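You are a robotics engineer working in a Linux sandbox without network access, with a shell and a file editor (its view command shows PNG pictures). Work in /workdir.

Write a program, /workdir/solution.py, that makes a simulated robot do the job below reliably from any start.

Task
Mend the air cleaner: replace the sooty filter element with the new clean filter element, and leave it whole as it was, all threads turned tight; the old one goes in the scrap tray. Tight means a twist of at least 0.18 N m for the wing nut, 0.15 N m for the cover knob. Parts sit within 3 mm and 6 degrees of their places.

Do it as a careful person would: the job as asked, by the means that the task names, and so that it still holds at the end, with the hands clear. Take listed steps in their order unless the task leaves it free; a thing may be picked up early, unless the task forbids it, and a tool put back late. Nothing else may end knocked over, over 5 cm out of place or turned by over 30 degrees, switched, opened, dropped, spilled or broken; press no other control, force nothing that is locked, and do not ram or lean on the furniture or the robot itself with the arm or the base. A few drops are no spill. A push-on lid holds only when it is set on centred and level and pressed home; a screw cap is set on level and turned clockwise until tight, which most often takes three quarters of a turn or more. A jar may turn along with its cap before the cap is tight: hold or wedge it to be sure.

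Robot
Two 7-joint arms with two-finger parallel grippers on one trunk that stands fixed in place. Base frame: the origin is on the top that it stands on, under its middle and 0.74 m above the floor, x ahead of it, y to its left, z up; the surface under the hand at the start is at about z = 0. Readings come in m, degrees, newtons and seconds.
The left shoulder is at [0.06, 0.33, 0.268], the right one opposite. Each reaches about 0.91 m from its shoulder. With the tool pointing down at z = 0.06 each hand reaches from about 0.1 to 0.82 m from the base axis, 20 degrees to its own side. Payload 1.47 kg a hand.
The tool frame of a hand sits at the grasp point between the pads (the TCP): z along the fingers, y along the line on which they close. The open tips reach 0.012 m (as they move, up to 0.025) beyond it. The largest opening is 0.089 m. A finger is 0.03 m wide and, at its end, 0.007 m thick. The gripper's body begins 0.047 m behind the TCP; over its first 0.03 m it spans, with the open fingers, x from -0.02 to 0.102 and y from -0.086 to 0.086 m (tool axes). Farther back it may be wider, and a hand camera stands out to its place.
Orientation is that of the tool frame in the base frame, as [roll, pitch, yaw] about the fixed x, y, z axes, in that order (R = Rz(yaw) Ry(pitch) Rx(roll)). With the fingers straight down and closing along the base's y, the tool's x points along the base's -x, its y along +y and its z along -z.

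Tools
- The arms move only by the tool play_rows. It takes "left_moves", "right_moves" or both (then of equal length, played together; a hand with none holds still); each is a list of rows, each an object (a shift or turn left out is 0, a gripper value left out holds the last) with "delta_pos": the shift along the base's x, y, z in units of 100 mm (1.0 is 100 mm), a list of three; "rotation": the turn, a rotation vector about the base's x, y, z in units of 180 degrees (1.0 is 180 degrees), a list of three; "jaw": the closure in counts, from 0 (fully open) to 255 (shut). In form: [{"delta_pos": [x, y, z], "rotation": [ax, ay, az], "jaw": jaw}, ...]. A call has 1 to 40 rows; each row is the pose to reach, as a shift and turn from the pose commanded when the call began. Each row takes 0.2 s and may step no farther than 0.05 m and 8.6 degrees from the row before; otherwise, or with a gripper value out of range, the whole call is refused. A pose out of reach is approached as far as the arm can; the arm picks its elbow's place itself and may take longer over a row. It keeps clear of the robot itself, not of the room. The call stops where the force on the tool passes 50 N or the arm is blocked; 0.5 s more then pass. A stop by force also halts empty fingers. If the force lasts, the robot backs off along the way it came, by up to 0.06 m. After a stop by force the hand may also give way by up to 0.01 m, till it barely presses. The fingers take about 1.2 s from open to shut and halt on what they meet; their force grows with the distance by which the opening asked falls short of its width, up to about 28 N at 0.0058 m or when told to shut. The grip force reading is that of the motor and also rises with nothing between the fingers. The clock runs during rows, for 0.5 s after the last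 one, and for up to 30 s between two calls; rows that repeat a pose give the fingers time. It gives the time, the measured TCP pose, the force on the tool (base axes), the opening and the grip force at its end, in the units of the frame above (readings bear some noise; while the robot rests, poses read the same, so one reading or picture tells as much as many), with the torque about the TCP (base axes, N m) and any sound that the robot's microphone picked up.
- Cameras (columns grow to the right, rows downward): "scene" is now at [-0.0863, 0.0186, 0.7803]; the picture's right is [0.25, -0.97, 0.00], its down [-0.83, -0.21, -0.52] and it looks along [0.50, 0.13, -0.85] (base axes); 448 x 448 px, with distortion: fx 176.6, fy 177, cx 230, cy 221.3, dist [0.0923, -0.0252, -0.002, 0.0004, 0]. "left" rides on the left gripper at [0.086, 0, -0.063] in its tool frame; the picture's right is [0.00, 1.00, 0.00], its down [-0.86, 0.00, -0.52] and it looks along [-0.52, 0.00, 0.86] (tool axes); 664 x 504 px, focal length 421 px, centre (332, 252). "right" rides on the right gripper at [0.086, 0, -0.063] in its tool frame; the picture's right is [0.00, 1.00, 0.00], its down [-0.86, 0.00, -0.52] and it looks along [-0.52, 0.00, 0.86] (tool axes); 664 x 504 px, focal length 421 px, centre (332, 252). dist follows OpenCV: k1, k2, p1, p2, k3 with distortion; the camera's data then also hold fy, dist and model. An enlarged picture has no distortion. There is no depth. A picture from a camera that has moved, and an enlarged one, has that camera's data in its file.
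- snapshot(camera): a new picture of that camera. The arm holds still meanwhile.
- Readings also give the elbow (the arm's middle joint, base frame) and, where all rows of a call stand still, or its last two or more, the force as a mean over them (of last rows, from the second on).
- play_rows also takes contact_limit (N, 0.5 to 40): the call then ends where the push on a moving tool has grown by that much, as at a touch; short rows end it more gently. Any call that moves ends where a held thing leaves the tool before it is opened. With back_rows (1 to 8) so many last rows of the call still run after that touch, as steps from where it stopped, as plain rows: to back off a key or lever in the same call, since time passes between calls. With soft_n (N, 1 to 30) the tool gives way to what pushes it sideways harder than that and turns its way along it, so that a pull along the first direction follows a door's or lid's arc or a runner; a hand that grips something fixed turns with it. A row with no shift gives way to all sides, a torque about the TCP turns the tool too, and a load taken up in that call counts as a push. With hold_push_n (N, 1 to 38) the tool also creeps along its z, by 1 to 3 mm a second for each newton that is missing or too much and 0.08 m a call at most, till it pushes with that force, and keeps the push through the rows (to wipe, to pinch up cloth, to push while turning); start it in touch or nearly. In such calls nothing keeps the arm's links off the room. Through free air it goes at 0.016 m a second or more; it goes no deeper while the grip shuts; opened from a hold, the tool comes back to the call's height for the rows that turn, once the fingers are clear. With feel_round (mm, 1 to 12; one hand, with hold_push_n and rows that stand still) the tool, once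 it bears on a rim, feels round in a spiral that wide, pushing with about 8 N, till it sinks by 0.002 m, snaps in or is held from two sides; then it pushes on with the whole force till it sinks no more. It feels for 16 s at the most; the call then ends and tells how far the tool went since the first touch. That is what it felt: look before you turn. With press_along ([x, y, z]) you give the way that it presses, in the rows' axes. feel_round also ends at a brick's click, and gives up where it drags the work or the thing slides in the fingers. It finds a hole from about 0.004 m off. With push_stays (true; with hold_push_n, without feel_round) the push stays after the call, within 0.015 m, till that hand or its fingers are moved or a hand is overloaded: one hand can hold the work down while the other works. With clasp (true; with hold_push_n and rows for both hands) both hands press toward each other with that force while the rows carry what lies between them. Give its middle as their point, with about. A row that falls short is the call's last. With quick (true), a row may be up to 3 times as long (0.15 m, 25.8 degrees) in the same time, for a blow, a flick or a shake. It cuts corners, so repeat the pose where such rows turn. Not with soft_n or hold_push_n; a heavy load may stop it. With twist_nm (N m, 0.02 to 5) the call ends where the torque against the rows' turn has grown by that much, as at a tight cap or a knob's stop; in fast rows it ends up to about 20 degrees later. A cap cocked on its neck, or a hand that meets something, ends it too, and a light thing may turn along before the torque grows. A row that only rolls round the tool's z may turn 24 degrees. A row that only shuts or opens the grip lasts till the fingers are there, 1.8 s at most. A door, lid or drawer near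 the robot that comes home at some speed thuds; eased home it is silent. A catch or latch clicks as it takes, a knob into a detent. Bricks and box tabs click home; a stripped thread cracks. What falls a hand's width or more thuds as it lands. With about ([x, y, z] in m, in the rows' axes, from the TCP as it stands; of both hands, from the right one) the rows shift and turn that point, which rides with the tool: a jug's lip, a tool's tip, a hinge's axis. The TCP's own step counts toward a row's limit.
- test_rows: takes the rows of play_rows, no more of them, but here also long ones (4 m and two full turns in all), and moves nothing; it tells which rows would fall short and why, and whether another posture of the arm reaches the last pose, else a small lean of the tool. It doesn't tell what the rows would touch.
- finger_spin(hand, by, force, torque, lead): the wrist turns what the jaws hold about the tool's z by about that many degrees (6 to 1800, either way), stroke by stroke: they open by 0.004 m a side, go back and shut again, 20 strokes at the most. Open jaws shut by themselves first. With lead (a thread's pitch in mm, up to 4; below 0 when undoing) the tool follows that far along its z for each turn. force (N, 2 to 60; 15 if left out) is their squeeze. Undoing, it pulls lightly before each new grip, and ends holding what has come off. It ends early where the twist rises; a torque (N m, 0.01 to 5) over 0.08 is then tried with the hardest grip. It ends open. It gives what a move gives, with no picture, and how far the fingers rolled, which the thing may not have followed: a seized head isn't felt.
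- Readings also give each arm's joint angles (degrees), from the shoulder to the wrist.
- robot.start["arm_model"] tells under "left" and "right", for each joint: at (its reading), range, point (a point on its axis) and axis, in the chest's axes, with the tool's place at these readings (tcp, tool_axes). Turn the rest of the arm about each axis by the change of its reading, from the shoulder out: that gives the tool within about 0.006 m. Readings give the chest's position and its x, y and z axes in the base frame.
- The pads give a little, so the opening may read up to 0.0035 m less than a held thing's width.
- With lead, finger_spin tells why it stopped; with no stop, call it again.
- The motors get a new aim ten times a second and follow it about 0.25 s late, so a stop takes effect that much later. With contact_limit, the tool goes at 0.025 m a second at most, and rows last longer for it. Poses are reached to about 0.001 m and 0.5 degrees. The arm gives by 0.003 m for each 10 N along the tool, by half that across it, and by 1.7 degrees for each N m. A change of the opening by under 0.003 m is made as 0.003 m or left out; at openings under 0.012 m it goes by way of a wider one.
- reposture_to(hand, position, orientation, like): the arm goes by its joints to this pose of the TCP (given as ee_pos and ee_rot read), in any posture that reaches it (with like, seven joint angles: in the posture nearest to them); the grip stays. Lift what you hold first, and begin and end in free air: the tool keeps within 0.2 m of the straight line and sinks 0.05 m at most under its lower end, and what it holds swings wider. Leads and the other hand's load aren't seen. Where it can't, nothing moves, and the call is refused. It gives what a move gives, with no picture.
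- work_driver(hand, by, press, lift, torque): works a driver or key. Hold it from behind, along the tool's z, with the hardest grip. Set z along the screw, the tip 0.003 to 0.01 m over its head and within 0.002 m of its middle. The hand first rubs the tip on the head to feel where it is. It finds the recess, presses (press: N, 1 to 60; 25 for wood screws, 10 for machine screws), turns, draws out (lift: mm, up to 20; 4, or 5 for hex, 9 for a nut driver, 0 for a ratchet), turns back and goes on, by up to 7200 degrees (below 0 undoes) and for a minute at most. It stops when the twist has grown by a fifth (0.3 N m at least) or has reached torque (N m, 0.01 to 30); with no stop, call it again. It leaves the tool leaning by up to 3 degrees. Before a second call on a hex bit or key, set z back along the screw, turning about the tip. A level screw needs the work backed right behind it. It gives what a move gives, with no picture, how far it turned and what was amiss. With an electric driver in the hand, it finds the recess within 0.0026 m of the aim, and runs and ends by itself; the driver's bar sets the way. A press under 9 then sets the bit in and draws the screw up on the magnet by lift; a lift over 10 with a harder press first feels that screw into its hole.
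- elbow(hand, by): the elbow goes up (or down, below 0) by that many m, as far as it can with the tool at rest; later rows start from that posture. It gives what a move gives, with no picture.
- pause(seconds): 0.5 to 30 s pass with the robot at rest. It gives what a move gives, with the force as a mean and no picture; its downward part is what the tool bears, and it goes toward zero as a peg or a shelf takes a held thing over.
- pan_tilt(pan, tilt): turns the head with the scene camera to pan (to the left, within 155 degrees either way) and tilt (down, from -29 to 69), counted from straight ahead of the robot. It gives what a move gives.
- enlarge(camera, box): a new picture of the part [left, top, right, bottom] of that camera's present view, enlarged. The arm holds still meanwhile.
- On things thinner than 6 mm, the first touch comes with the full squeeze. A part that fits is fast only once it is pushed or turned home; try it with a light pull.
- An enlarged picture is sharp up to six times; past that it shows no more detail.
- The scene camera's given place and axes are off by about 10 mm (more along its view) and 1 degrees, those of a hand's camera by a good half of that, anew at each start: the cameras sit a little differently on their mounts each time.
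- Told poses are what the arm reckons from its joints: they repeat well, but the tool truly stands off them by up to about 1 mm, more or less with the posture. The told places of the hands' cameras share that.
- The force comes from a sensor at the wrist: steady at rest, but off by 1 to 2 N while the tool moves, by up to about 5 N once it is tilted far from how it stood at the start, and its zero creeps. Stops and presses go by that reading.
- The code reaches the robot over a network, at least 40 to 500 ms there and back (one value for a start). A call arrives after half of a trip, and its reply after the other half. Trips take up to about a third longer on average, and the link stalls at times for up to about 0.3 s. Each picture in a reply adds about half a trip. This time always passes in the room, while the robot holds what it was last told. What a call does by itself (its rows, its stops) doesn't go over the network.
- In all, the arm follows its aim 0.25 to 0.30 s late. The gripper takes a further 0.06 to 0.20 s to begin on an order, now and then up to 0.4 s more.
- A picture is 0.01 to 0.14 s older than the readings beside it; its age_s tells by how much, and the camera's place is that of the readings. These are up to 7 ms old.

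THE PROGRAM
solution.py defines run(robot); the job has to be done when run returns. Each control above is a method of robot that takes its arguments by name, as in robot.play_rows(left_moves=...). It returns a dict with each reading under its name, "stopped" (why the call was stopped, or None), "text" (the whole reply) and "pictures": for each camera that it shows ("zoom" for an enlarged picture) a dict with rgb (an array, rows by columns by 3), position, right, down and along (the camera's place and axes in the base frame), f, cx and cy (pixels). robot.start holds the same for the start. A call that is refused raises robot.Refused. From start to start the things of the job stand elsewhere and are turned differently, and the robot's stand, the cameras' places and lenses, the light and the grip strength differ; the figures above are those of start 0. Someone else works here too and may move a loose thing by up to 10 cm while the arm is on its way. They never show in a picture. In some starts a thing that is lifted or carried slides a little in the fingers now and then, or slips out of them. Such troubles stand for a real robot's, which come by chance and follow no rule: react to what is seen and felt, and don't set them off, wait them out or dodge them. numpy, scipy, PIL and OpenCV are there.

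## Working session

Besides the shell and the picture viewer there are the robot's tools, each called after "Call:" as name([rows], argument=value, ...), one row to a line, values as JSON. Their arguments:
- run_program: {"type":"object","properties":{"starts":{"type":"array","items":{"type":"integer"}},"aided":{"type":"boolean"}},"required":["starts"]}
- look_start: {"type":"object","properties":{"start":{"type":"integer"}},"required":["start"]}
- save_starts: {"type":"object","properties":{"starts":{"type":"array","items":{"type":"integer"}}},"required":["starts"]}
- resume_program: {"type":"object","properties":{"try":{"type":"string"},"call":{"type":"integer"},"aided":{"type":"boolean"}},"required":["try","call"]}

Start 0 reads:
time: 0.0
left_ee_pos: [0.366, 0.4625, 0.4663]
left_ee_rot: [-180.0, 0.0, 180.0]
left_wrist_force: [0.0, 0.0, 0.0]
left_ft_torque: [0.0, 0.0, 0.0]
left_width: 0.0888
left_grip_force: 0.1
left_joint angles: [-64.5, -25.5, 27.2, 97.9, 11.8, 104.8, 143.4]
left_elbow: [0.045, 0.244, 0.553]
right_ee_pos: [0.3906, 0.0364, 0.3622]
right_ee_rot: [180.0, 0.0, 180.0]
right_wrist_force: [0.0, 0.0, 0.0]
right_ft_torque: [0.0, 0.0, 0.0]
right_width: 0.0888
right_grip_force: 0.0
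right_joint angles: [43.7, 3.4, 4.5, 90.8, -0.3, 85.7, -131.8]
right_elbow: [0.108, -0.2791, 0.557]
chest position: [0.0, -0.0001, 0.268]
chest axes: [[1.0, 0.0004, 0.0], [-0.0004, 1.0, 0.0], [0.0, 0.0, 1.0]]
head pan, tilt: [14.2, 58.6]
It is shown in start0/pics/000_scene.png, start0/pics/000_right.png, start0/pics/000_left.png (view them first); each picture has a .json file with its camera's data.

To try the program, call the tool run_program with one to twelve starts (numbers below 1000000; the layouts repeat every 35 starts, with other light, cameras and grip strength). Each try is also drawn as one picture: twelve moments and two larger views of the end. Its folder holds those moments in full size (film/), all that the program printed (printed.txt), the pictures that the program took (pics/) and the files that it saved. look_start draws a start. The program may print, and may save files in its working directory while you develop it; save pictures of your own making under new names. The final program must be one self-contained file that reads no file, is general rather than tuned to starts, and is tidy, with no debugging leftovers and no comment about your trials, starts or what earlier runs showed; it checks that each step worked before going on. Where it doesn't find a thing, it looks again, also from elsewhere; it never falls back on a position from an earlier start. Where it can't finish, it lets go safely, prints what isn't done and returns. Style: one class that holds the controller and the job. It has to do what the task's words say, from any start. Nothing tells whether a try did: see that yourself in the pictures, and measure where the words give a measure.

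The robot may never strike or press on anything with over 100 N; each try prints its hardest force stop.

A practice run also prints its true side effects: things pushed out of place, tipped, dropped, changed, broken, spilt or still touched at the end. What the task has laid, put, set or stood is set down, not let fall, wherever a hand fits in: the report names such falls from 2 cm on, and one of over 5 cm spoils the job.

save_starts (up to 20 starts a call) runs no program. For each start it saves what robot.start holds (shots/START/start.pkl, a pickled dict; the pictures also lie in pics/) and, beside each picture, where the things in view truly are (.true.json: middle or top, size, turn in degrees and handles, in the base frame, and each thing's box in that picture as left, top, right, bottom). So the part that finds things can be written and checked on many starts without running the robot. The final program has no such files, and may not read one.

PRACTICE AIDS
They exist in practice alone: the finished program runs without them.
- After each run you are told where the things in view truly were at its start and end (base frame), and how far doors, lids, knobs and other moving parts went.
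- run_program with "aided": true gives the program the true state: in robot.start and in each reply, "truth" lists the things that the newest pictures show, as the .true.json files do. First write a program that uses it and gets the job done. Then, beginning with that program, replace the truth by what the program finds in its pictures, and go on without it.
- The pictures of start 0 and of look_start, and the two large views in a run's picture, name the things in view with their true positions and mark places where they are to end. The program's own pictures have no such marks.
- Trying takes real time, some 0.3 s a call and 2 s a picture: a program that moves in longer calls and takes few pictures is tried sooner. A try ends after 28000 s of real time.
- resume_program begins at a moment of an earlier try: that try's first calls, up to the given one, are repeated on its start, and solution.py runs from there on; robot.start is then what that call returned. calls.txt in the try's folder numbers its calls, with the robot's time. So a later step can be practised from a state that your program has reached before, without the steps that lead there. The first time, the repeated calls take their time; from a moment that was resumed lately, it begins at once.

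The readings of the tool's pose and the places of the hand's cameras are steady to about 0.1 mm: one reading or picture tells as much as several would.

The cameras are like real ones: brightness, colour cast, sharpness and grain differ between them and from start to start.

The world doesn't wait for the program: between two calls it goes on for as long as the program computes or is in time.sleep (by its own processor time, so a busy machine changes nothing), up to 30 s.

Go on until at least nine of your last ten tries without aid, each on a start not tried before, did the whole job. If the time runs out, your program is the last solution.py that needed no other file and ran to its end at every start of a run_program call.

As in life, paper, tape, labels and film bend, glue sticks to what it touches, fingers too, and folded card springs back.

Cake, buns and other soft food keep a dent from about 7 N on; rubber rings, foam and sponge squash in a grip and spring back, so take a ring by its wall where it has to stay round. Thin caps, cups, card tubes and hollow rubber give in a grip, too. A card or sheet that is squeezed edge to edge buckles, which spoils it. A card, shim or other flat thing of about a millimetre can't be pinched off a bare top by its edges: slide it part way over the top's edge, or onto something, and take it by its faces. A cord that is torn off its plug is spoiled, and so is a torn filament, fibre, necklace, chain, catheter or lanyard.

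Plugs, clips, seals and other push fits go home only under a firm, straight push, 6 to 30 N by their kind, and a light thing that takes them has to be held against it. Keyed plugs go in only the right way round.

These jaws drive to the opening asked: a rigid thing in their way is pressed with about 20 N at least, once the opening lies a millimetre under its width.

```bash
cd /workdir; ls -laR . | head -50; for f in start0/pics/*.json; do echo $f; cat $f; echo; done; nproc; free -g; python3 -V; python3 -c "import cv2, scipy, numpy; print(cv2.__version__, scipy.__version__, numpy.__version__)"
```

```text
.:
total 16
drwxr-xr-x  4 agent agent 4096 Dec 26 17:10 .
drwxr-xr-x 22 root  root  4096 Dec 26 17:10 ..
drwxr-xr-x  2 agent agent 4096 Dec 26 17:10 pics
drwxr-xr-x  3 agent agent 4096 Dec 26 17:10 start0

./pics:
total 8
drwxr-xr-x 2 agent agent 4096 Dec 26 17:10 .
drwxr-xr-x 4 agent agent 4096 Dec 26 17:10 ..

./start0:
total 12
drwxr-xr-x 3 agent agent 4096 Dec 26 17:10 .
drwxr-xr-x 4 agent agent 4096 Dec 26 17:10 ..
drwxr-xr-x 2 agent agent 4096 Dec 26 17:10 pics

./start0/pics:
total 1080
drwxr-xr-x 2 agent agent   4096 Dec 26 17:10 .
drwxr-xr-x 3 agent agent   4096 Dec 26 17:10 ..
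-rw-r--r-- 1 agent agent    192 Jan  1  1970 000_left.json
-rw-r--r-- 1 agent agent 395990 Jan  1  1970 000_left.png
-rw-r--r-- 1 agent agent    194 Jan  1  1970 000_right.json
-rw-r--r-- 1 agent agent 421605 Jan  1  1970 000_right.png
-rw-r--r-- 1 agent agent    277 Jan  1  1970 000_scene.json
-rw-r--r-- 1 agent agent 265133 Jan  1  1970 000_scene.png
start0/pics/000_left.json
{"position": [0.2799, 0.4626, 0.5304], "right": [-0.0001, 1.0, 0.0011], "down": [0.8554, -0.0005, 0.518], "along": [0.518, 0.0011, -0.8554], "f": 420.7, "cx": 332.0, "cy": 252.0, "age_s": 0.1}
start0/pics/000_right.json
{"position": [0.3055, 0.0369, 0.4254], "right": [0.0007, 1.0, 0.0009], "down": [0.8553, -0.001, 0.5182], "along": [0.5182, 0.0004, -0.8553], "f": 420.7, "cx": 332.0, "cy": 252.0, "age_s": 0.112}
start0/pics/000_scene.json
{"position": [-0.0863, 0.0186, 0.7803], "right": [0.2452, -0.9695, 0.0], "down": [-0.8277, -0.2093, -0.5206], "along": [0.5047, 0.1276, -0.8538], "f": 176.6, "cx": 230.0, "cy": 221.3, "fy": 177.0, "dist": [0.0923, -0.0252, -0.002, 0.0004, 0], "model": "radial", "age_s": 0.113}
2
               total        used        free      shared  buff/cache   available
Mem:               3           0           3           0           0           3
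Swap:              0           0           0
Python 3.13.15
4.12.0 1.16.1 2.3.5
```

View /workdir/start0/pics/000_scene.png

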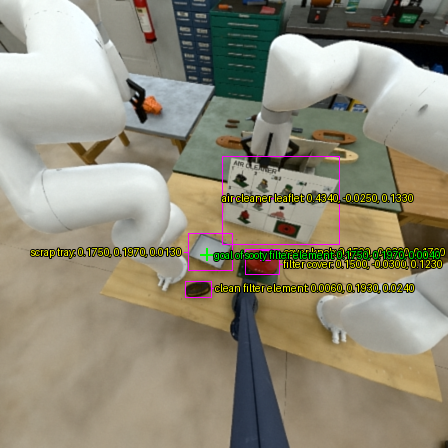

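View /workdir/start0/pics/000_right.png

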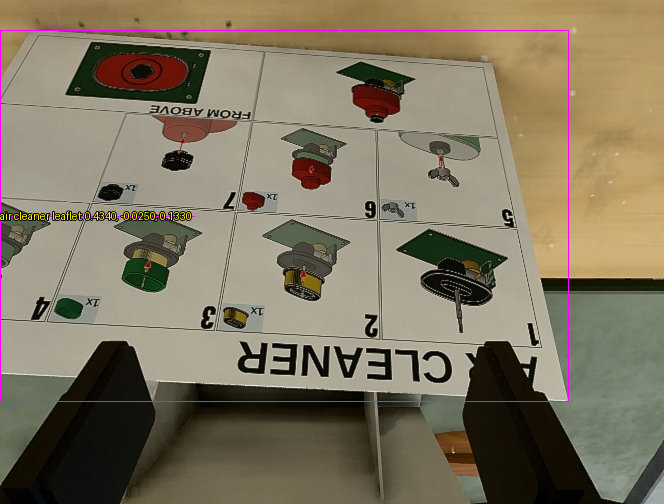

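View /workdir/start0/pics/000_left.png

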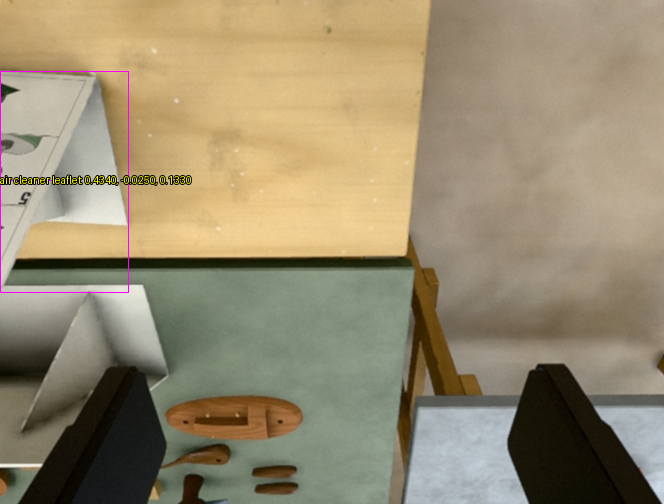

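Call:
save_starts(starts=[0,1,2,3,4,5,6,7,8,9,10,11,12,13,14,15,16,17,18,19])

```text
shots/0: start.pkl, pics/000_scene.true.json, pics/000_right.true.json, pics/000_left.true.json
shots/1: start.pkl, pics/000_scene.true.json, pics/000_right.true.json, pics/000_left.true.json
shots/2: start.pkl, pics/000_scene.true.json, pics/000_right.true.json, pics/000_left.true.json
shots/3: start.pkl, pics/000_scene.true.json, pics/000_right.true.json, pics/000_left.true.json
shots/4: start.pkl, pics/000_scene.true.json, pics/000_right.true.json, pics/000_left.true.json
shots/5: start.pkl, pics/000_scene.true.json, pics/000_right.true.json, pics/000_left.true.json
shots/6: start.pkl, pics/000_scene.true.json, pics/000_right.true.json, pics/000_left.true.json
shots/7: start.pkl, pics/000_scene.true.json, pics/000_right.true.json, pics/000_left.true.json
shots/8: start.pkl, pics/000_scene.true.json, pics/000_right.true.json, pics/000_left.true.json
shots/9: start.pkl, pics/000_scene.true.json, pics/000_right.true.json, pics/000_left.true.json
shots/10: start.pkl, pics/000_scene.true.json, pics/000_right.true.json, pics/000_left.true.json
shots/11: start.pkl, pics/000_scene.true.json, pics/000_right.true.json, pics/000_left.true.json
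shots/12: start.pkl, pics/000_scene.true.json, pics/000_right.true.json, pics/000_left.true.json
shots/13: start.pkl, pics/000_scene.true.json, pics/000_right.true.json, pics/000_left.true.json
shots/14: start.pkl, pics/000_scene.true.json, pics/000_right.true.json, pics/000_left.true.json
shots/15: start.pkl, pics/000_scene.true.json, pics/000_right.true.json, pics/000_left.true.json
shots/16: start.pkl, pics/000_scene.true.json, pics/000_right.true.json, pics/000_left.true.json
shots/17: start.pkl, pics/000_scene.true.json, pics/000_right.true.json, pics/000_left.true.json
shots/18: start.pkl, pics/000_scene.true.json, pics/000_right.true.json, pics/000_left.true.json
shots/19: start.pkl, pics/000_scene.true.json, pics/000_right.true.json, pics/000_left.true.json
```

Call:
look_start(start=1)

```text
time: 0.0
left_ee_pos: [0.3499, 0.4502, 0.4356]
left_ee_rot: [179.9, 0.0, 179.8]
left_wrist_force: [0.0, 0.0, 0.0]
left_ft_torque: [0.0, 0.0, 0.0]
left_width: 0.0888
left_grip_force: 0.1
left_joint angles: [-56.8, -30.7, 21.8, 108.1, 11.1, 100.5, 144.1]
left_elbow: [0.0169, 0.229, 0.5449]
right_ee_pos: [0.3272, -0.33, 0.3567]
right_ee_rot: [180.0, 0.0, -180.0]
right_wrist_force: [0.0, 0.0, 0.0]
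right_ft_torque: [0.0, 0.0, 0.0]
right_width: 0.0888
right_grip_force: 0.1
right_joint angles: [79.1, -65.7, -36.7, 126.5, -35.4, 110.0, -131.6]
right_elbow: [0.044, -0.5809, 0.4269]
chest position: [0.0001, 0.0, 0.2682]
chest axes: [[1.0, 0.0, 0.0], [0.0, 1.0, 0.0], [0.0, 0.0, 1.0]]
pictures: runs/002_start1/pics/000_scene.png, runs/002_start1/pics/000_right.png, runs/002_start1/pics/000_left.png
```

Call:
save_starts(starts=[20,21,22,23,24,25,26,27,28,29,30,31,32,33,34])

```text
shots/20: start.pkl, pics/000_scene.true.json, pics/000_right.true.json, pics/000_left.true.json
shots/21: start.pkl, pics/000_scene.true.json, pics/000_right.true.json, pics/000_left.true.json
shots/22: start.pkl, pics/000_scene.true.json, pics/000_right.true.json, pics/000_left.true.json
shots/23: start.pkl, pics/000_scene.true.json, pics/000_right.true.json, pics/000_left.true.json
shots/24: start.pkl, pics/000_scene.true.json, pics/000_right.true.json, pics/000_left.true.json
shots/25: start.pkl, pics/000_scene.true.json, pics/000_right.true.json, pics/000_left.true.json
shots/26: start.pkl, pics/000_scene.true.json, pics/000_right.true.json, pics/000_left.true.json
shots/27: start.pkl, pics/000_scene.true.json, pics/000_right.true.json, pics/000_left.true.json
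shots/28: start.pkl, pics/000_scene.true.json, pics/000_right.true.json, pics/000_left.true.json
shots/29: start.pkl, pics/000_scene.true.json, pics/000_right.true.json, pics/000_left.true.json
shots/30: start.pkl, pics/000_scene.true.json, pics/000_right.true.json, pics/000_left.true.json
shots/31: start.pkl, pics/000_scene.true.json, pics/000_right.true.json, pics/000_left.true.json
shots/32: start.pkl, pics/000_scene.true.json, pics/000_right.true.json, pics/000_left.true.json
shots/33: start.pkl, pics/000_scene.true.json, pics/000_right.true.json, pics/000_left.true.json
shots/34: start.pkl, pics/000_scene.true.json, pics/000_right.true.json, pics/000_left.true.json
```

```bash
cd /workdir; ls -R shots/0 runs; cat shots/0/pics/*.true.json; python3 -c "
import pickle
d=pickle.load(open('shots/0/start.pkl','rb'))
for k,v in d.items():
    if k=='pictures':
        for c,p in v.items(): print(c,{a:(b if a!='rgb' else b.shape) for a,b in p.items()})
    else: print(k,repr(v))
"
```

```text
runs:
002_start1

runs/002_start1:
pics

runs/002_start1/pics:
000_left.json
000_left.png
000_right.json
000_right.png
000_scene.json
000_scene.png

shots/0:
pics
start.pkl

shots/0/pics:
000_left.json
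000_left.png
000_left.true.json
000_right.json
000_right.png
000_right.true.json
000_scene.json
000_scene.png
000_scene.true.json
{"time_s": 0.0, "things": [{"name": "clean filter element", "centre": [0.006, 0.193, 0.024], "size": [0.1, 0.052, 0.048], "yaw": 116.0, "tilt": 0, "foot_top_z": [0.0, 0.048]}, {"name": "filter cover", "centre": [0.15, -0.03, 0.123], "size": [0.12, 0.072, 0.089], "yaw": -90.0, "tilt": 0, "foot_top_z": [0.078, 0.167]}, {"name": "cover knob", "centre": [0.15, -0.03, 0.176], "size": [0.034, 0.031, 0.018], "yaw": -90.0, "tilt": 0, "foot_top_z": [0.167, 0.185]}, {"name": "scrap tray", "top": [0.175, 0.197, 0.004], "size": [0.154, 0.114], "yaw": -99.0}, {"name": "air cleaner leaflet", "centre": [0.434, -0.025, 0.133], "size": [0.42, 0.193, 0.265], "yaw": -94.0, "tilt": 0, "foot_top_z": [0.0, 0.265], "box": [0, 71, 128, 292]}, {"name": "scrap tray", "centre": [0.175, 0.197, 0.013], "size": [0.16, 0.12, 0.026], "yaw": -99.0, "tilt": 0, "foot_top_z": [0.0, 0.026]}]}{"time_s": 0.0, "things": [{"name": "clean filter element", "centre": [0.006, 0.193, 0.024], "size": [0.1, 0.052, 0.048], "yaw": 116.0, "tilt": 0, "foot_top_z": [0.0, 0.048]}, {"name": "filter cover", "centre": [0.15, -0.03, 0.123], "size": [0.12, 0.072, 0.089], "yaw": -90.0, "tilt": 0, "foot_top_z": [0.078, 0.167]}, {"name": "cover knob", "centre": [0.15, -0.03, 0.176], "size": [0.034, 0.031, 0.018], "yaw": -90.0, "tilt": 0, "foot_top_z": [0.167, 0.185]}, {"name": "scrap tray", "top": [0.175, 0.197, 0.004], "size": [0.154, 0.114], "yaw": -99.0}, {"name": "air cleaner leaflet", "centre": [0.434, -0.025, 0.133], "size": [0.42, 0.193, 0.265], "yaw": -94.0, "tilt": 0, "foot_top_z": [0.0, 0.265], "box": [0, 30, 568, 401]}, {"name": "scrap tray", "centre": [0.175, 0.197, 0.013], "size": [0.16, 0.12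, 0.026], "yaw": -99.0, "tilt": 0, "foot_top_z": [0.0, 0.026]}]}{"time_s": 0.0, "things": [{"name": "clean filter element", "centre": [0.006, 0.193, 0.024], "size": [0.1, 0.052, 0.048], "yaw": 116.0, "tilt": 0, "foot_top_z": [0.0, 0.048], "box": [185, 281, 211, 297]}, {"name": "filter cover", "centre": [0.15, -0.03, 0.123], "size": [0.12, 0.072, 0.089], "yaw": -90.0, "tilt": 0, "foot_top_z": [0.078, 0.167], "box": [245, 249, 279, 274]}, {"name": "cover knob", "centre": [0.15, -0.03, 0.176], "size": [0.034, 0.031, 0.018], "yaw": -90.0, "tilt": 0, "foot_top_z": [0.167, 0.185], "box": [260, 250, 270, 260]}, {"name": "scrap tray", "top": [0.175, 0.197, 0.004], "size": [0.154, 0.114], "yaw": -99.0}, {"name": "air cleaner leaflet", "centre": [0.434, -0.025, 0.133], "size": [0.42, 0.193, 0.265], "yaw": -94.0, "tilt": 0, "foot_top_z": [0.0, 0.265], "box": [222, 156, 339, 244]}, {"name": "scrap tray", "centre": [0.175, 0.197, 0.013], "size": [0.16, 0.12, 0.026], "yaw": -99.0, "tilt": 0, "foot_top_z": [0.0, 0.026], "box": [188, 233, 232, 270]}]}stopped None
text 'time: 0.0\nleft_ee_pos: [0.366, 0.4625, 0.4663]\nleft_ee_rot: [-180.0, 0.0, 180.0]\nleft_wrist_force: [0.0, 0.0, 0.0]\nleft_ft_torque: [0.0, 0.0, 0.0]\nleft_width: 0.0888\nleft_grip_force: 0.1\nleft_joint angles: [-64.5, -25.5, 27.2, 97.9, 11.8, 104.8, 143.4]\nleft_elbow: [0.045, 0.244, 0.553]\nright_ee_pos: [0.3906, 0.0364, 0.3622]\nright_ee_rot: [180.0, 0.0, 180.0]\nright_wrist_force: [0.0, 0.0, 0.0]\nright_ft_torque: [0.0, 0.0, 0.0]\nright_width: 0.0888\nright_grip_force: 0.0\nright_joint angles: [43.7, 3.4, 4.5, 90.8, -0.3, 85.7, -131.8]\nright_elbow: [0.108, -0.2791, 0.557]\nchest position: [0.0, -0.0001, 0.268]\nchest axes: [[1.0, 0.0004, 0.0], [-0.0004, 1.0, 0.0], [0.0, 0.0, 1.0]]\nhead pan, tilt: [14.2, 58.6]'
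time 0.0
left_ee_pos [0.366, 0.4625, 0.4663]
left_ee_rot [-180.0, 0.0, 180.0]
left_wrist_force [0.0, 0.0, 0.0]
left_ft_torque [0.0, 0.0, 0.0]
left_width 0.0888
left_grip_force 0.1
left_joint angles [-64.5, -25.5, 27.2, 97.9, 11.8, 104.8, 143.4]
left_elbow [0.045, 0.244, 0.553]
right_ee_pos [0.3906, 0.0364, 0.3622]
right_ee_rot [180.0, 0.0, 180.0]
right_wrist_force [0.0, 0.0, 0.0]
right_ft_torque [0.0, 0.0, 0.0]
right_width 0.0888
right_grip_force 0.0
right_joint angles [43.7, 3.4, 4.5, 90.8, -0.3, 85.7, -131.8]
right_elbow [0.108, -0.2791, 0.557]
chest position [0.0, -0.0001, 0.268]
chest axes [[1.0, 0.0004, 0.0], [-0.0004, 1.0, 0.0], [0.0, 0.0, 1.0]]
head pan, tilt [14.2, 58.6]
scene {'position': array([-0.0863,  0.0186,  0.7803]), 'right': array([ 0.2452, -0.9695,  0.    ]), 'down': array([-0.8277, -0.2093, -0.5206]), 'along': array([ 0.5047,  0.1276, -0.8538]), 'f': 176.6, 'cx': 230.0, 'cy': 221.3, 'fy': 177.0, 'dist': array([ 0.0923, -0.0252, -0.002 ,  0.0004,  0.    ]), 'model': 'radial', 'age_s': 0.113, 'rgb': (448, 448, 3)}
right {'position': array([0.3055, 0.0369, 0.4254]), 'right': array([7.e-04, 1.e+00, 9.e-04]), 'down': array([ 0.8553, -0.001 ,  0.5182]), 'along': array([ 5.182e-01,  4.000e-04, -8.553e-01]), 'f': 420.7, 'cx': 332.0, 'cy': 252.0, 'age_s': 0.112, 'rgb': (504, 664, 3)}
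left {'position': array([0.2799, 0.4626, 0.5304]), 'right': array([-1.0e-04,  1.0e+00,  1.1e-03]), 'down': array([ 8.554e-01, -5.000e-04,  5.180e-01]), 'along': array([ 0.518 ,  0.0011, -0.8554]), 'f': 420.7, 'cx': 332.0, 'cy': 252.0, 'age_s': 0.1, 'rgb': (504, 664, 3)}
arm_model {'left': {'at': [-64.5, -25.53, 27.19, 97.94, 11.76, 104.76, 143.39], 'range': [[-175.0, 175.0], [-116.0, 118.0], [-175.0, 175.0], [-3.0, 181.0], [-175.0, 175.0], [-95.0, 178.0], [-175.0, 175.0]], 'point': [[0.06, 0.33, 0.0], [0.06, 0.33, 0.0], [0.0056, 0.216, 0.2644], [0.0454, 0.2437, 0.2846], [0.3052, 0.417, 0.4453], [0.3052, 0.417, 0.4453], [0.3663, 0.4623, 0.3483]], 'axis': [[0.0, 0.0, -1.0], [-0.9026, 0.4305, 0.0], [0.1855, 0.389, -0.9024], [-0.6254, 0.7551, 0.1969], [-0.7763, -0.5765, -0.255], [-0.5961, 0.8029, -0.0002], [-0.0003, 0.0, 1.0]], 'slides': [False, False, False, False, False, False, False], 'tcp': [0.3663, 0.4623, 0.1985], 'tool_axes': [[-1.0, 0.0003, -0.0003], [0.0003, 1.0, 0.0], [0.0003, 0.0, -1.0]]}, 'right': {'at': [43.66, 3.43, 4.47, 90.84, -0.28, 85.73, -131.8], 'range': [[-175.0, 175.0], [-116.0, 118.0], [-175.0, 175.0], [-3.0, 181.0], [-175.0, 175.0], [-95.0, 178.0], [-175.0, 175.0]], 'point': [[0.06, -0.33, 0.0], [0.06, -0.33, 0.0], [0.0727, -0.3179, 0.2925], [0.1076, -0.2789, 0.2894], [0.3397, -0.0204, 0.3412], [0.3397, -0.0204, 0.3412], [0.3904, 0.0362, 0.2442]], 'axis': [[0.0, 0.0, 1.0], [-0.6903, 0.7235, 0.0], [0.0433, 0.0413, 0.9982], [-0.7445, 0.6676, 0.0047], [0.6655, 0.7427, -0.0743], [-0.7448, 0.6673, -0.0003], [0.0003, -0.0001, -1.0]], 'slides': [False, False, False, False, False, False, False], 'tcp': [0.3905, 0.0361, 0.0944], 'tool_axes': [[-1.0, 0.0011, -0.0003], [0.0011, 1.0, -0.0001], [0.0003, -0.0001, -1.0]]}}
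```

View /workdir/runs/002_start1/pics/000_scene.png

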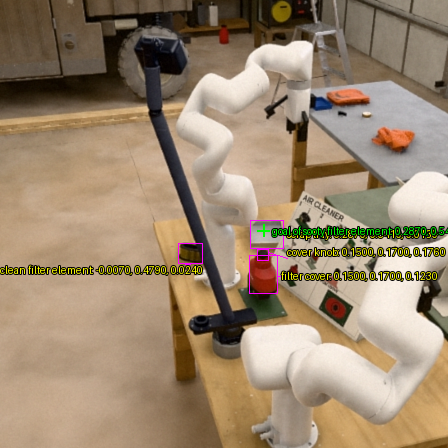

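```bash
cd /workdir; cat > tab.py <<'E'
import pickle, json, numpy as np
for s in range(35):
    d=pickle.load(open(f'shots/{s}/start.pkl','rb'))
    t=json.load(open(f'shots/{s}/pics/000_scene.true.json'))
    p=d['pictures']['scene']
    print(s,'cam',p['position'],p['along'],p['f'],p['rgb'].shape,p.get('model'),'head',d.get('head pan, tilt'),list(d['pictures']), 'L',d['left_ee_pos'],'R',d['right_ee_pos'], d['arm_model']['left']['point'][0],d['chest position'])
    for th in t['things']:
        if 'centre' in th: print('     ',th['name'],th['centre'],th['size'],th['yaw'],th['tilt'],th.get('box'))
E
python3 tab.py
```

```text
0 cam [-0.0863  0.0186  0.7803] [ 0.5047  0.1276 -0.8538] 176.6 (448, 448, 3) radial head [14.2, 58.6] ['scene', 'right', 'left'] L [0.366, 0.4625, 0.4663] R [0.3906, 0.0364, 0.3622] [0.06, 0.33, 0.0] [0.0, -0.0001, 0.268]
      clean filter element [0.006, 0.193, 0.024] [0.1, 0.052, 0.048] 116.0 0 [185, 281, 211, 297]
      filter cover [0.15, -0.03, 0.123] [0.12, 0.072, 0.089] -90.0 0 [245, 249, 279, 274]
      cover knob [0.15, -0.03, 0.176] [0.034, 0.031, 0.018] -90.0 0 [260, 250, 270, 260]
      air cleaner leaflet [0.434, -0.025, 0.133] [0.42, 0.193, 0.265] -94.0 0 [222, 156, 339, 244]
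      scrap tray [0.175, 0.197, 0.013] [0.16, 0.12, 0.026] -99.0 0 [188, 233, 232, 270]
1 cam [-0.3418 -1.2771  1.165 ] [ 0.2281  0.8329 -0.5043] 604.6 (448, 448, 3) radial head None ['scene', 'right', 'left'] L [0.3499, 0.4502, 0.4356] R [0.3272, -0.33, 0.3567] [0.06, 0.33, 0.0] [0.0001, 0.0, 0.2682]
      clean filter element [-0.007, 0.479, 0.024] [0.1, 0.052, 0.048] 141.0 0 [178, 243, 202, 263]
      filter cover [0.15, 0.17, 0.123] [0.12, 0.072, 0.089] -90.0 0 [249, 255, 277, 293]
      cover knob [0.15, 0.17, 0.176] [0.034, 0.031, 0.018] -90.0 0 [257, 249, 268, 260]
      scrap tray [0.287, 0.541, 0.013] [0.16, 0.12, 0.026] -105.0 0 [250, 220, 283, 248]
2 cam [-0.2463  0.1497  1.0999] [ 0.3363 -0.0364 -0.9411] 527.3 (448, 448, 3) radial head None ['scene', 'right', 'left'] L [0.3682, 0.4994, 0.3764] R [0.3165, 0.0483, 0.3788] [0.06, 0.33, 0.0] [-0.0, -0.0002, 0.2677]
      clean filter element [0.019, 0.183, 0.024] [0.1, 0.052, 0.048] -140.0 0 [168, 250, 208, 293]
      filter cover [0.15, -0.03, 0.123] [0.12, 0.072, 0.089] -90.0 0 [255, 161, 318, 208]
      cover knob [0.15, -0.03, 0.176] [0.034, 0.031, 0.018] -90.0 0 [281, 161, 300, 179]
      air cleaner leaflet [0.415, -0.012, 0.133] [0.42, 0.193, 0.265] -79.0 0 [148, -11, 361, 159]
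      scrap tray [0.219, 0.359, 0.013] [0.16, 0.12, 0.026] -94.0 0 None
3 cam [-0.3212 -0.1003  1.4009] [ 0.3954  0.1033 -0.9127] 604.6 (448, 448, 3) radial head None ['scene', 'right', 'left'] L [0.3398, 0.357, 0.4259] R [0.3166, 0.05, 0.3702] [0.06, 0.33, 0.0] [-0.0002, -0.0001, 0.2682]
      clean filter element [0.088, 0.151, 0.024] [0.1, 0.052, 0.048] -56.0 0 [192, 282, 201, 289]
      filter cover [0.15, -0.03, 0.123] [0.12, 0.072, 0.089] -90.0 0 [235, 241, 289, 283]
      cover knob [0.15, -0.03, 0.176] [0.034, 0.031, 0.018] -90.0 0 [255, 241, 271, 257]
      air cleaner leaflet [0.423, -0.108, 0.133] [0.42, 0.193, 0.265] -76.0 0 [232, 105, 427, 220]
      scrap tray [0.267, 0.283, 0.013] [0.16, 0.12, 0.026] -85.0 0 [120, 175, 187, 224]
4 cam [0.447  0.5198 0.4012] [-0.3607 -0.9128 -0.1915] 445.2 (448, 448, 3) radial head None ['scene', 'right', 'left'] L [0.3843, -0.0749, 0.3843] R [0.3386, -0.4164, 0.3898] [0.06, 0.33, 0.0] [0.0001, 0.0001, 0.2681]
      clean filter element [0.205, -0.303, 0.024] [0.1, 0.052, 0.048] -138.0 0 [182, 300, 218, 341]
      filter cover [0.1, -0.12, 0.123] [0.12, 0.072, 0.089] 90.0 0 [264, 267, 321, 333]
      cover knob [0.1, -0.12, 0.176] [0.034, 0.031, 0.018] 90.0 0 [281, 256, 302, 272]
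5 cam [-0.4777  0.0326  0.774 ] [ 0.714   0.2253 -0.6629] 474.8 (448, 448, 3) radial head None ['scene', 'right', 'left'] L [0.3886, 0.5159, 0.3991] R [0.3186, 0.0337, 0.3983] [0.06, 0.33, 0.0] [0.0001, -0.0001, 0.268]
      clean filter element [0.015, 0.21, 0.024] [0.1, 0.052, 0.048] -63.0 0 [192, 308, 245, 346]
      filter cover [0.12, 0.12, 0.123] [0.12, 0.072, 0.089] -135.0 0 [255, 235, 309, 299]
      cover knob [0.12, 0.12, 0.176] [0.034, 0.031, 0.018] -135.0 0 [274, 229, 294, 246]
      air cleaner leaflet [0.239, -0.053, 0.133] [0.42, 0.193, 0.265] -136.0 0 [280, 113, 463, 382]
6 cam [-0.0987  0.0013  0.768 ] [ 0.3613  0.0076 -0.9324] 183.1 (448, 448, 3) radial head [1.2, 68.8] ['scene', 'right', 'left'] L [0.2982, 0.2534, 0.4654] R [0.4566, -0.0729, 0.4385] [0.06, 0.33, 0.0] [-0.0, -0.0001, 0.2681]
      clean filter element [0.232, 0.016, 0.024] [0.1, 0.052, 0.048] 167.0 0 [217, 201, 231, 224]
      filter cover [0.1, 0.18, 0.123] [0.12, 0.072, 0.089] 90.0 0 [160, 221, 197, 245]
      cover knob [0.1, 0.18, 0.176] [0.034, 0.031, 0.018] 90.0 0 [168, 222, 179, 232]
7 cam [ 0.8029 -0.8704  0.698 ] [-0.3488  0.7249 -0.594 ] 437.8 (448, 448, 3) radial head None ['scene', 'right', 'left'] L [0.3916, -0.0024, 0.4378] R [0.3032, -0.35, 0.3976] [0.06, 0.33, 0.0] [-0.0003, 0.0, 0.2681]
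      clean filter element [0.512, -0.208, 0.024] [0.1, 0.052, 0.048] -105.0 0 [228, 254, 263, 294]
      filter cover [0.4, -0.12, 0.123] [0.12, 0.072, 0.089] 90.0 0 [199, 186, 238, 233]
      cover knob [0.4, -0.12, 0.176] [0.034, 0.031, 0.018] 90.0 0 [211, 179, 226, 191]
      air cleaner leaflet [0.202, -0.032, 0.133] [0.42, 0.193, 0.265] 78.0 0 [78, 90, 243, 261]
      scrap tray [0.45, -0.435, 0.013] [0.16, 0.12, 0.026] 114.0 0 [130, 303, 204, 381]
8 cam [ 0.4416 -0.4951  0.7592] [-0.2791  0.6761 -0.6819] 421.2 (448, 448, 3) radial head None ['scene', 'right', 'left'] L [0.3901, 0.4066, 0.4142] R [0.3184, 0.038, 0.4103] [0.06, 0.33, 0.0] [-0.0001, -0.0, 0.2679]
      clean filter element [0.241, 0.204, 0.024] [0.1, 0.052, 0.048] 78.0 0 [247, 218, 277, 257]
      filter cover [0.1, 0.18, 0.123] [0.12, 0.072, 0.089] 90.0 0 [184, 177, 223, 228]
      cover knob [0.1, 0.18, 0.176] [0.034, 0.031, 0.018] 90.0 0 [195, 171, 210, 185]
      scrap tray [0.193, -0.094, 0.013] [0.16, 0.12, 0.026] -127.0 0 [142, 291, 242, 380]
9 cam [ 0.4288 -0.5685  0.7783] [-0.3419  0.6855 -0.6428] 503.9 (448, 448, 3) radial head None ['scene', 'right', 'left'] L [0.3733, 0.2735, 0.4628] R [0.3883, -0.0517, 0.4412] [0.06, 0.33, 0.0] [-0.0001, 0.0, 0.2679]
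      clean filter element [0.145, -0.162, 0.024] [0.1, 0.052, 0.048] 173.0 0 [153, 352, 207, 406]
      filter cover [0.05, 0.13, 0.123] [0.12, 0.072, 0.089] 90.0 0 [188, 192, 233, 250]
      cover knob [0.05, 0.13, 0.176] [0.034, 0.031, 0.018] 90.0 0 [202, 185, 219, 200]
10 cam [-0.5134  0.3307  1.2377] [ 0.5091 -0.2916 -0.8098] 604.6 (448, 448, 3) radial head None ['scene', 'right', 'left'] L [0.3565, 0.1618, 0.3933] R [0.3711, -0.1255, 0.4283] [0.06, 0.33, 0.0] [-0.0002, -0.0001, 0.268]
      clean filter element [0.024, 0.162, 0.024] [0.1, 0.052, 0.048] 83.0 0 [163, 326, 209, 362]
      filter cover [0.15, -0.13, 0.123] [0.12, 0.072, 0.089] -90.0 0 [247, 201, 297, 248]
      cover knob [0.15, -0.13, 0.176] [0.034, 0.031, 0.018] -90.0 0 [267, 197, 282, 211]
      air cleaner leaflet [0.39, -0.223, 0.133] [0.42, 0.193, 0.265] -74.0 0 [171, 40, 330, 236]
      scrap tray [0.163, 0.128, 0.013] [0.16, 0.12, 0.026] -85.0 0 [128, 252, 215, 328]
11 cam [-0.2311 -0.2888  0.9453] [ 0.4351  0.53   -0.7278] 459.1 (448, 448, 3) radial head None ['scene', 'right', 'left'] L [0.3593, 0.4832, 0.4278] R [0.3847, 0.0738, 0.3864] [0.06, 0.33, 0.0] [0.0001, -0.0, 0.268]
      clean filter element [0.049, 0.2, 0.024] [0.1, 0.052, 0.048] 31.0 0 [182, 304, 211, 350]
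      filter cover [0.15, 0.07, 0.123] [0.12, 0.072, 0.089] -90.0 0 [245, 292, 296, 351]
      cover knob [0.15, 0.07, 0.176] [0.034, 0.031, 0.018] -90.0 0 [263, 292, 280, 308]
      air cleaner leaflet [0.395, -0.036, 0.133] [0.42, 0.193, 0.265] -99.0 0 [289, 174, 464, 413]
12 cam [-0.1306 -0.0539  0.7682] [ 0.1733 -0.3182 -0.932 ] 197.5 (448, 448, 3) radial head [-61.4, 68.8] ['scene', 'right', 'left'] L [0.3143, -0.0626, 0.4308] R [0.3996, -0.4981, 0.3761] [0.06, 0.33, 0.0] [0.0001, -0.0, 0.268]
      clean filter element [0.197, -0.324, 0.024] [0.1, 0.052, 0.048] 79.0 0 [182, 190, 203, 209]
      filter cover [0.1, -0.12, 0.123] [0.12, 0.072, 0.089] 90.0 0 [161, 226, 195, 263]
      cover knob [0.1, -0.12, 0.176] [0.034, 0.031, 0.018] 90.0 0 [167, 234, 179, 245]
13 cam [ 0.4993 -0.403   0.8795] [-0.4182  0.5261 -0.7405] 548.7 (448, 448, 3) radial head None ['scene', 'right', 'left'] L [0.3924, 0.4405, 0.4034] R [0.3919, 0.0012, 0.4074] [0.06, 0.33, 0.0] [0.0, 0.0003, 0.268]
      clean filter element [0.177, 0.027, 0.024] [0.1, 0.052, 0.048] -131.0 0 [211, 295, 266, 334]
      filter cover [0.05, 0.13, 0.123] [0.12, 0.072, 0.089] 90.0 0 [191, 185, 247, 246]
      cover knob [0.05, 0.13, 0.176] [0.034, 0.031, 0.018] 90.0 0 [210, 178, 229, 196]
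14 cam [-0.829  -0.0542  0.8201] [ 0.8526  0.149  -0.5008] 604.6 (448, 448, 3) radial head None ['scene', 'right', 'left'] L [0.2969, 0.4185, 0.4542] R [0.3915, 0.0012, 0.4229] [0.06, 0.33, 0.0] [-0.0, 0.0, 0.2681]
      clean filter element [0.229, 0.226, 0.024] [0.1, 0.052, 0.048] 134.0 0 [182, 272, 223, 308]
      filter cover [0.085, 0.085, 0.123] [0.12, 0.072, 0.089] -135.0 0 [229, 275, 281, 335]
      cover knob [0.085, 0.085, 0.176] [0.034, 0.031, 0.018] -135.0 0 [246, 267, 264, 283]
      air cleaner leaflet [0.238, -0.101, 0.133] [0.42, 0.193, 0.265] -125.0 0 [257, 170, 457, 385]
15 cam [0.935  0.7502 1.0827] [-0.4841 -0.6943 -0.5326] 604.6 (448, 448, 3) radial head None ['scene', 'right', 'left'] L [0.3183, -0.0334, 0.4354] R [0.4019, -0.4562, 0.4375] [0.06, 0.33, 0.0] [0.0001, -0.0, 0.2681]
      clean filter element [0.182, -0.471, 0.024] [0.1, 0.052, 0.048] 60.0 0 [190, 260, 208, 293]
      filter cover [0.05, -0.17, 0.123] [0.12, 0.072, 0.089] 90.0 0 [282, 266, 324, 311]
      cover knob [0.05, -0.17, 0.176] [0.034, 0.031, 0.018] 90.0 0 [298, 261, 311, 273]
16 cam [-0.1237 -0.1514  1.097 ] [ 0.3214  0.2761 -0.9058] 489.0 (448, 448, 3) radial head None ['scene', 'right', 'left'] L [0.3236, 0.4248, 0.3793] R [0.392, 0.0099, 0.3878] [0.06, 0.33, 0.0] [0.0001, 0.0001, 0.2678]
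      clean filter element [0.024, 0.211, 0.024] [0.1, 0.052, 0.048] 133.0 0 [126, 266, 169, 291]
      filter cover [0.15, -0.03, 0.123] [0.12, 0.072, 0.089] -90.0 0 [238, 264, 292, 318]
      cover knob [0.15, -0.03, 0.176] [0.034, 0.031, 0.018] -90.0 0 [259, 271, 275, 289]
      air cleaner leaflet [0.4, -0.082, 0.133] [0.42, 0.193, 0.265] -74.0 0 [247, 130, 431, 310]
      scrap tray [0.225, 0.373, 0.013] [0.16, 0.12, 0.026] -109.0 0 [131, 147, 192, 220]
17 cam [-0.0934  0.0029  0.772 ] [ 0.4178  0.0182 -0.9084] 198.9 (448, 448, 3) radial head [2.5, 65.3] ['scene', 'right', 'left'] L [0.3757, 0.5086, 0.4552] R [0.3881, 0.0554, 0.3398] [0.06, 0.33, 0.0] [-0.0, 0.0, 0.2679]
      clean filter element [0.198, 0.054, 0.024] [0.1, 0.052, 0.048] -112.0 0 [211, 223, 235, 241]
      filter cover [0.1, 0.18, 0.123] [0.12, 0.072, 0.089] 90.0 0 [165, 234, 202, 260]
      cover knob [0.1, 0.18, 0.176] [0.034, 0.031, 0.018] 90.0 0 [173, 235, 185, 245]
      scrap tray [0.176, -0.118, 0.013] [0.16, 0.12, 0.026] -99.0 0 [242, 222, 287, 259]
18 cam [0.331  0.227  1.0006] [-0.3138 -0.5286 -0.7888] 497.4 (448, 448, 3) radial head None ['scene', 'right', 'left'] L [0.3912, -0.0297, 0.3676] R [0.3667, -0.4719, 0.3983] [0.06, 0.33, 0.0] [-0.0001, 0.0001, 0.268]
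      clean filter element [0.197, -0.313, 0.024] [0.1, 0.052, 0.048] -22.0 0 [142, 294, 178, 324]
      filter cover [0.05, -0.17, 0.123] [0.12, 0.072, 0.089] 90.0 0 [223, 280, 271, 343]
      cover knob [0.05, -0.17, 0.176] [0.034, 0.031, 0.018] 90.0 0 [239, 283, 257, 300]
19 cam [ 0.7694 -0.7589  0.8604] [-0.3678  0.5784 -0.7281] 503.5 (448, 448, 3) radial head None ['scene', 'right', 'left'] L [0.3909, -0.0232, 0.3609] R [0.3753, -0.5188, 0.3704] [0.06, 0.33, 0.0] [-0.0001, -0.0002, 0.2679]
      clean filter element [0.526, -0.399, 0.024] [0.1, 0.052, 0.048] 47.0 0 [186, 353, 241, 394]
      filter cover [0.4, -0.12, 0.123] [0.12, 0.072, 0.089] 90.0 0 [214, 191, 260, 246]
      cover knob [0.4, -0.12, 0.176] [0.034, 0.031, 0.018] 90.0 0 [230, 185, 247, 200]
      air cleaner leaflet [0.195, 0.004, 0.133] [0.42, 0.193, 0.265] 83.0 0 [96, 49, 273, 252]
      scrap tray [0.363, -0.376, 0.013] [0.16, 0.12, 0.026] 56.0 0 [101, 283, 199, 366]
20 cam [ 0.5828 -0.6836  0.9758] [-0.2903  0.6523 -0.7002] 604.6 (448, 448, 3) radial head None ['scene', 'right', 'left'] L [0.424, 0.4852, 0.3647] R [0.3142, 0.0605, 0.409] [0.06, 0.33, 0.0] [-0.0, -0.0001, 0.2681]
      clean filter element [0.251, 0.109, 0.024] [0.1, 0.052, 0.048] -64.0 0 [223, 242, 247, 290]
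      filter cover [0.1, 0.18, 0.123] [0.12, 0.072, 0.089] 90.0 0 [163, 167, 207, 221]
      cover knob [0.1, 0.18, 0.176] [0.034, 0.031, 0.018] 90.0 0 [176, 161, 192, 175]
      scrap tray [0.172, -0.072, 0.013] [0.16, 0.12, 0.026] 167.0 0 [108, 276, 211, 364]
21 cam [0.5971 0.3431 0.7762] [-0.5044 -0.6236 -0.5973] 412.8 (448, 448, 3) radial head None ['scene', 'right', 'left'] L [0.3196, -0.0226, 0.4683] R [0.3261, -0.3664, 0.4054] [0.06, 0.33, 0.0] [-0.0, -0.0001, 0.2681]
      clean filter element [0.197, -0.139, 0.024] [0.1, 0.052, 0.048] 105.0 0 [216, 303, 255, 341]
      filter cover [0.05, -0.17, 0.123] [0.12, 0.072, 0.089] 90.0 0 [252, 236, 298, 283]
      cover knob [0.05, -0.17, 0.176] [0.034, 0.031, 0.018] 90.0 0 [268, 230, 283, 243]
      scrap tray [0.206, -0.404, 0.013] [0.16, 0.12, 0.026] 73.0 0 [144, 240, 202, 295]
22 cam [0.9893 0.8437 0.9113] [-0.4647 -0.6869 -0.5588] 604.6 (448, 448, 3) radial head None ['scene', 'right', 'left'] L [0.3535, 0.1679, 0.4151] R [0.3702, -0.1262, 0.4618] [0.06, 0.33, 0.0] [0.0, 0.0, 0.2678]
      clean filter element [0.483, 0.021, 0.024] [0.1, 0.052, 0.048] 57.0 0 [203, 284, 228, 331]
      filter cover [0.4, 0.18, 0.123] [0.12, 0.072, 0.089] 90.0 0 [268, 274, 324, 336]
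      cover knob [0.4, 0.18, 0.176] [0.034, 0.031, 0.018] 90.0 0 [288, 267, 307, 284]
      air cleaner leaflet [0.228, 0.148, 0.133] [0.42, 0.193, 0.265] 93.0 0 [252, 149, 463, 387]
23 cam [0.4658 0.6567 0.838 ] [-0.2604 -0.815  -0.5177] 604.6 (448, 448, 3) radial head None ['scene', 'right', 'left'] L [0.3198, -0.0166, 0.4361] R [0.3705, -0.3925, 0.415] [0.06, 0.33, 0.0] [-0.0001, -0.0001, 0.268]
      clean filter element [0.2, -0.305, 0.024] [0.1, 0.052, 0.048] -126.0 0 [195, 283, 226, 329]
      filter cover [0.1, -0.17, 0.123] [0.12, 0.072, 0.089] 90.0 0 [257, 272, 304, 336]
      cover knob [0.1, -0.17, 0.176] [0.034, 0.031, 0.018] 90.0 0 [272, 264, 291, 280]
24 cam [-0.3446 -0.3477  0.7739] [ 0.5678  0.5821 -0.582 ] 496.8 (448, 448, 3) radial head None ['scene', 'right', 'left'] L [0.3228, 0.4723, 0.4175] R [0.3196, 0.0129, 0.4525] [0.06, 0.33, 0.0] [-0.0, -0.0, 0.2679]
      clean filter element [0.061, 0.178, 0.024] [0.1, 0.052, 0.048] 130.0 0 [172, 316, 214, 350]
      filter cover [0.15, -0.03, 0.123] [0.12, 0.072, 0.089] -90.0 0 [281, 302, 350, 373]
      cover knob [0.15, -0.03, 0.176] [0.034, 0.031, 0.018] -90.0 0 [307, 296, 328, 316]
      air cleaner leaflet [0.44, 0.07, 0.133] [0.42, 0.193, 0.265] -87.0 0 [257, 130, 462, 343]
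25 cam [0.549  0.6504 0.82  ] [-0.3482 -0.7981 -0.4918] 604.6 (448, 448, 3) radial head None ['scene', 'right', 'left'] L [0.3174, -0.0438, 0.4218] R [0.3829, -0.5311, 0.4172] [0.06, 0.33, 0.0] [-0.0, 0.0001, 0.2681]
      clean filter element [0.2, -0.281, 0.024] [0.1, 0.052, 0.048] 75.0 0 [184, 302, 210, 348]
      filter cover [0.05, -0.17, 0.123] [0.12, 0.072, 0.089] 90.0 0 [264, 272, 312, 332]
      cover knob [0.05, -0.17, 0.176] [0.034, 0.031, 0.018] 90.0 0 [280, 265, 298, 280]
26 cam [0.6873 0.4337 0.832 ] [-0.2971 -0.6037 -0.7398] 512.1 (448, 448, 3) radial head None ['scene', 'right', 'left'] L [0.3555, 0.1644, 0.378] R [0.3556, -0.1642, 0.3824] [0.06, 0.33, 0.0] [-0.0, 0.0001, 0.2681]
      clean filter element [0.378, 0.006, 0.024] [0.1, 0.052, 0.048] 2.0 0 [257, 284, 308, 329]
      filter cover [0.35, 0.13, 0.123] [0.12, 0.072, 0.089] 90.0 0 [309, 290, 378, 372]
      cover knob [0.35, 0.13, 0.176] [0.034, 0.031, 0.018] 90.0 0 [337, 292, 361, 314]
      air cleaner leaflet [0.182, 0.006, 0.133] [0.42, 0.193, 0.265] 90.0 0 [276, 95, 462, 388]
      scrap tray [0.44, -0.171, 0.013] [0.16, 0.12, 0.026] -73.0 0 [165, 212, 262, 296]
27 cam [ 0.8856 -0.5226  0.8748] [-0.4825  0.526  -0.7004] 445.9 (448, 448, 3) radial head None ['scene', 'right', 'left'] L [0.3824, 0.0831, 0.4614] R [0.3553, -0.1643, 0.4499] [0.06, 0.33, 0.0] [0.0001, -0.0001, 0.268]
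      clean filter element [0.568, -0.024, 0.024] [0.1, 0.052, 0.048] -118.0 0 [246, 293, 289, 326]
      filter cover [0.4, 0.08, 0.123] [0.12, 0.072, 0.089] 90.0 0 [221, 201, 263, 247]
      cover knob [0.4, 0.08, 0.176] [0.034, 0.031, 0.018] 90.0 0 [236, 195, 250, 208]
      air cleaner leaflet [0.217, 0.087, 0.133] [0.42, 0.193, 0.265] 92.0 0 [102, 101, 265, 282]
28 cam [-0.4337 -0.3365  0.6783] [ 0.6588  0.5586 -0.504 ] 458.1 (448, 448, 3) radial head None ['scene', 'right', 'left'] L [0.3578, 0.4291, 0.3671] R [0.3914, 0.016, 0.4221] [0.06, 0.33, 0.0] [0.0, -0.0001, 0.268]
      clean filter element [0.056, 0.183, 0.024] [0.1, 0.052, 0.048] -68.0 0 [167, 306, 214, 343]
      filter cover [0.15, -0.03, 0.123] [0.12, 0.072, 0.089] -90.0 0 [275, 281, 340, 345]
      cover knob [0.15, -0.03, 0.176] [0.034, 0.031, 0.018] -90.0 0 [301, 274, 319, 291]
      air cleaner leaflet [0.447, 0.01, 0.133] [0.42, 0.193, 0.265] -98.0 0 [264, 146, 462, 334]
      scrap tray [0.204, 0.301, 0.013] [0.16, 0.12, 0.026] -71.0 0 [164, 250, 237, 299]
29 cam [ 0.588  -0.6413  0.4567] [-0.3962  0.8695 -0.2951] 527.7 (448, 448, 3) radial head None ['scene', 'right', 'left'] L [0.3493, 0.3032, 0.3978] R [0.3914, -0.0071, 0.4304] [0.06, 0.33, 0.0] [0.0, -0.0001, 0.2679]
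      clean filter element [0.258, -0.117, 0.024] [0.1, 0.052, 0.048] 179.0 0 [134, 357, 205, 418]
      filter cover [0.1, 0.18, 0.123] [0.12, 0.072, 0.089] 90.0 0 [149, 206, 199, 263]
      cover knob [0.1, 0.18, 0.176] [0.034, 0.031, 0.018] 90.0 0 [164, 196, 183, 210]
30 cam [ 0.4541 -0.613   0.735 ] [-0.3291  0.7233 -0.6071] 502.3 (448, 448, 3) radial head None ['scene', 'right', 'left'] L [0.3733, 0.1183, 0.4417] R [0.3374, -0.1982, 0.4413] [0.06, 0.33, 0.0] [-0.0002, -0.0001, 0.2679]
      clean filter element [0.222, -0.123, 0.024] [0.1, 0.052, 0.048] 75.0 0 [207, 334, 255, 391]
      filter cover [0.05, 0.13, 0.123] [0.12, 0.072, 0.089] 90.0 0 [186, 185, 231, 241]
      cover knob [0.05, 0.13, 0.176] [0.034, 0.031, 0.018] 90.0 0 [199, 177, 217, 192]
31 cam [-0.2051 -0.2988  0.9225] [ 0.3847  0.5576 -0.7355] 419.1 (448, 448, 3) radial head None ['scene', 'right', 'left'] L [0.353, 0.3691, 0.4112] R [0.3911, 0.0191, 0.3845] [0.06, 0.33, 0.0] [-0.0, 0.0001, 0.268]
      clean filter element [0.001, 0.197, 0.024] [0.1, 0.052, 0.048] 119.0 0 [171, 306, 196, 336]
      filter cover [0.15, 0.07, 0.123] [0.12, 0.072, 0.089] -90.0 0 [251, 281, 298, 338]
      cover knob [0.15, 0.07, 0.176] [0.034, 0.031, 0.018] -90.0 0 [268, 282, 284, 297]
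      air cleaner leaflet [0.411, 0.011, 0.133] [0.42, 0.193, 0.265] -89.0 0 [285, 167, 462, 392]
      scrap tray [0.222, 0.327, 0.013] [0.16, 0.12, 0.026] -85.0 0 [202, 220, 271, 279]
32 cam [1.0663 0.7705 1.0935] [-0.5713 -0.6348 -0.5203] 604.6 (448, 448, 3) radial head None ['scene', 'right', 'left'] L [0.3207, -0.0081, 0.4577] R [0.3667, -0.3928, 0.4011] [0.06, 0.33, 0.0] [-0.0, -0.0001, 0.2679]
      clean filter element [0.189, -0.288, 0.024] [0.1, 0.052, 0.048] 26.0 0 [187, 270, 210, 303]
      filter cover [0.05, -0.17, 0.123] [0.12, 0.072, 0.089] 90.0 0 [243, 239, 282, 280]
      cover knob [0.05, -0.17, 0.176] [0.034, 0.031, 0.018] 90.0 0 [257, 234, 269, 244]
33 cam [0.8155 0.5202 0.6635] [-0.4166 -0.7563 -0.5045] 511.4 (448, 448, 3) radial head None ['scene', 'right', 'left'] L [0.3739, 0.1178, 0.3655] R [0.3255, -0.2183, 0.4359] [0.06, 0.33, 0.0] [-0.0, -0.0001, 0.2682]
      clean filter element [0.513, -0.066, 0.024] [0.1, 0.052, 0.048] 20.0 0 [196, 320, 243, 375]
      filter cover [0.4, 0.08, 0.123] [0.12, 0.072, 0.089] 90.0 0 [296, 299, 368, 382]
      cover knob [0.4, 0.08, 0.176] [0.034, 0.031, 0.018] 90.0 0 [323, 292, 347, 314]
      air cleaner leaflet [0.194, -0.044, 0.133] [0.42, 0.193, 0.265] 92.0 0 [267, 138, 462, 401]
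34 cam [-0.4224  0.4678  0.7165] [ 0.6119 -0.5708 -0.5475] 510.5 (448, 448, 3) radial head None ['scene', 'right', 'left'] L [0.3823, 0.0871, 0.4029] R [0.3205, -0.2252, 0.4616] [0.06, 0.33, 0.0] [0.0, 0.0001, 0.2679]
      clean filter element [0.008, 0.086, 0.024] [0.1, 0.052, 0.048] 1.0 0 [201, 350, 250, 408]
      filter cover [0.15, -0.13, 0.123] [0.12, 0.072, 0.089] -90.0 0 [232, 219, 285, 275]
      cover knob [0.15, -0.13, 0.176] [0.034, 0.031, 0.018] -90.0 0 [251, 211, 268, 226]
      air cleaner leaflet [0.46, -0.193, 0.133] [0.42, 0.193, 0.265] -91.0 0 [90, 93, 275, 270]
      scrap tray [0.183, 0.092, 0.013] [0.16, 0.12, 0.026] 118.0 0 [134, 289, 207, 371]
```

```bash
cd /workdir; cat > mont.py <<'E'
import pickle, numpy as np, cv2
for part in range(3):
    ims=[]
    for s in range(part*12,part*12+12):
        if s>34: ims.append(np.zeros((448,448,3),np.uint8)); continue
        d=pickle.load(open(f'shots/{s}/start.pkl','rb'))
        im=cv2.resize(d['pictures']['scene']['rgb'],(448,448))[:,:,::-1].copy()
        cv2.putText(im,str(s),(5,25),0,1,(0,255,255),2)
        ims.append(im)
    cv2.imwrite(f'pics/m{part}.png',np.vstack([np.hstack(ims[i*4:i*4+4]) for i in range(3)]))
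E
python3 mont.py
```

```text
(no output)
```

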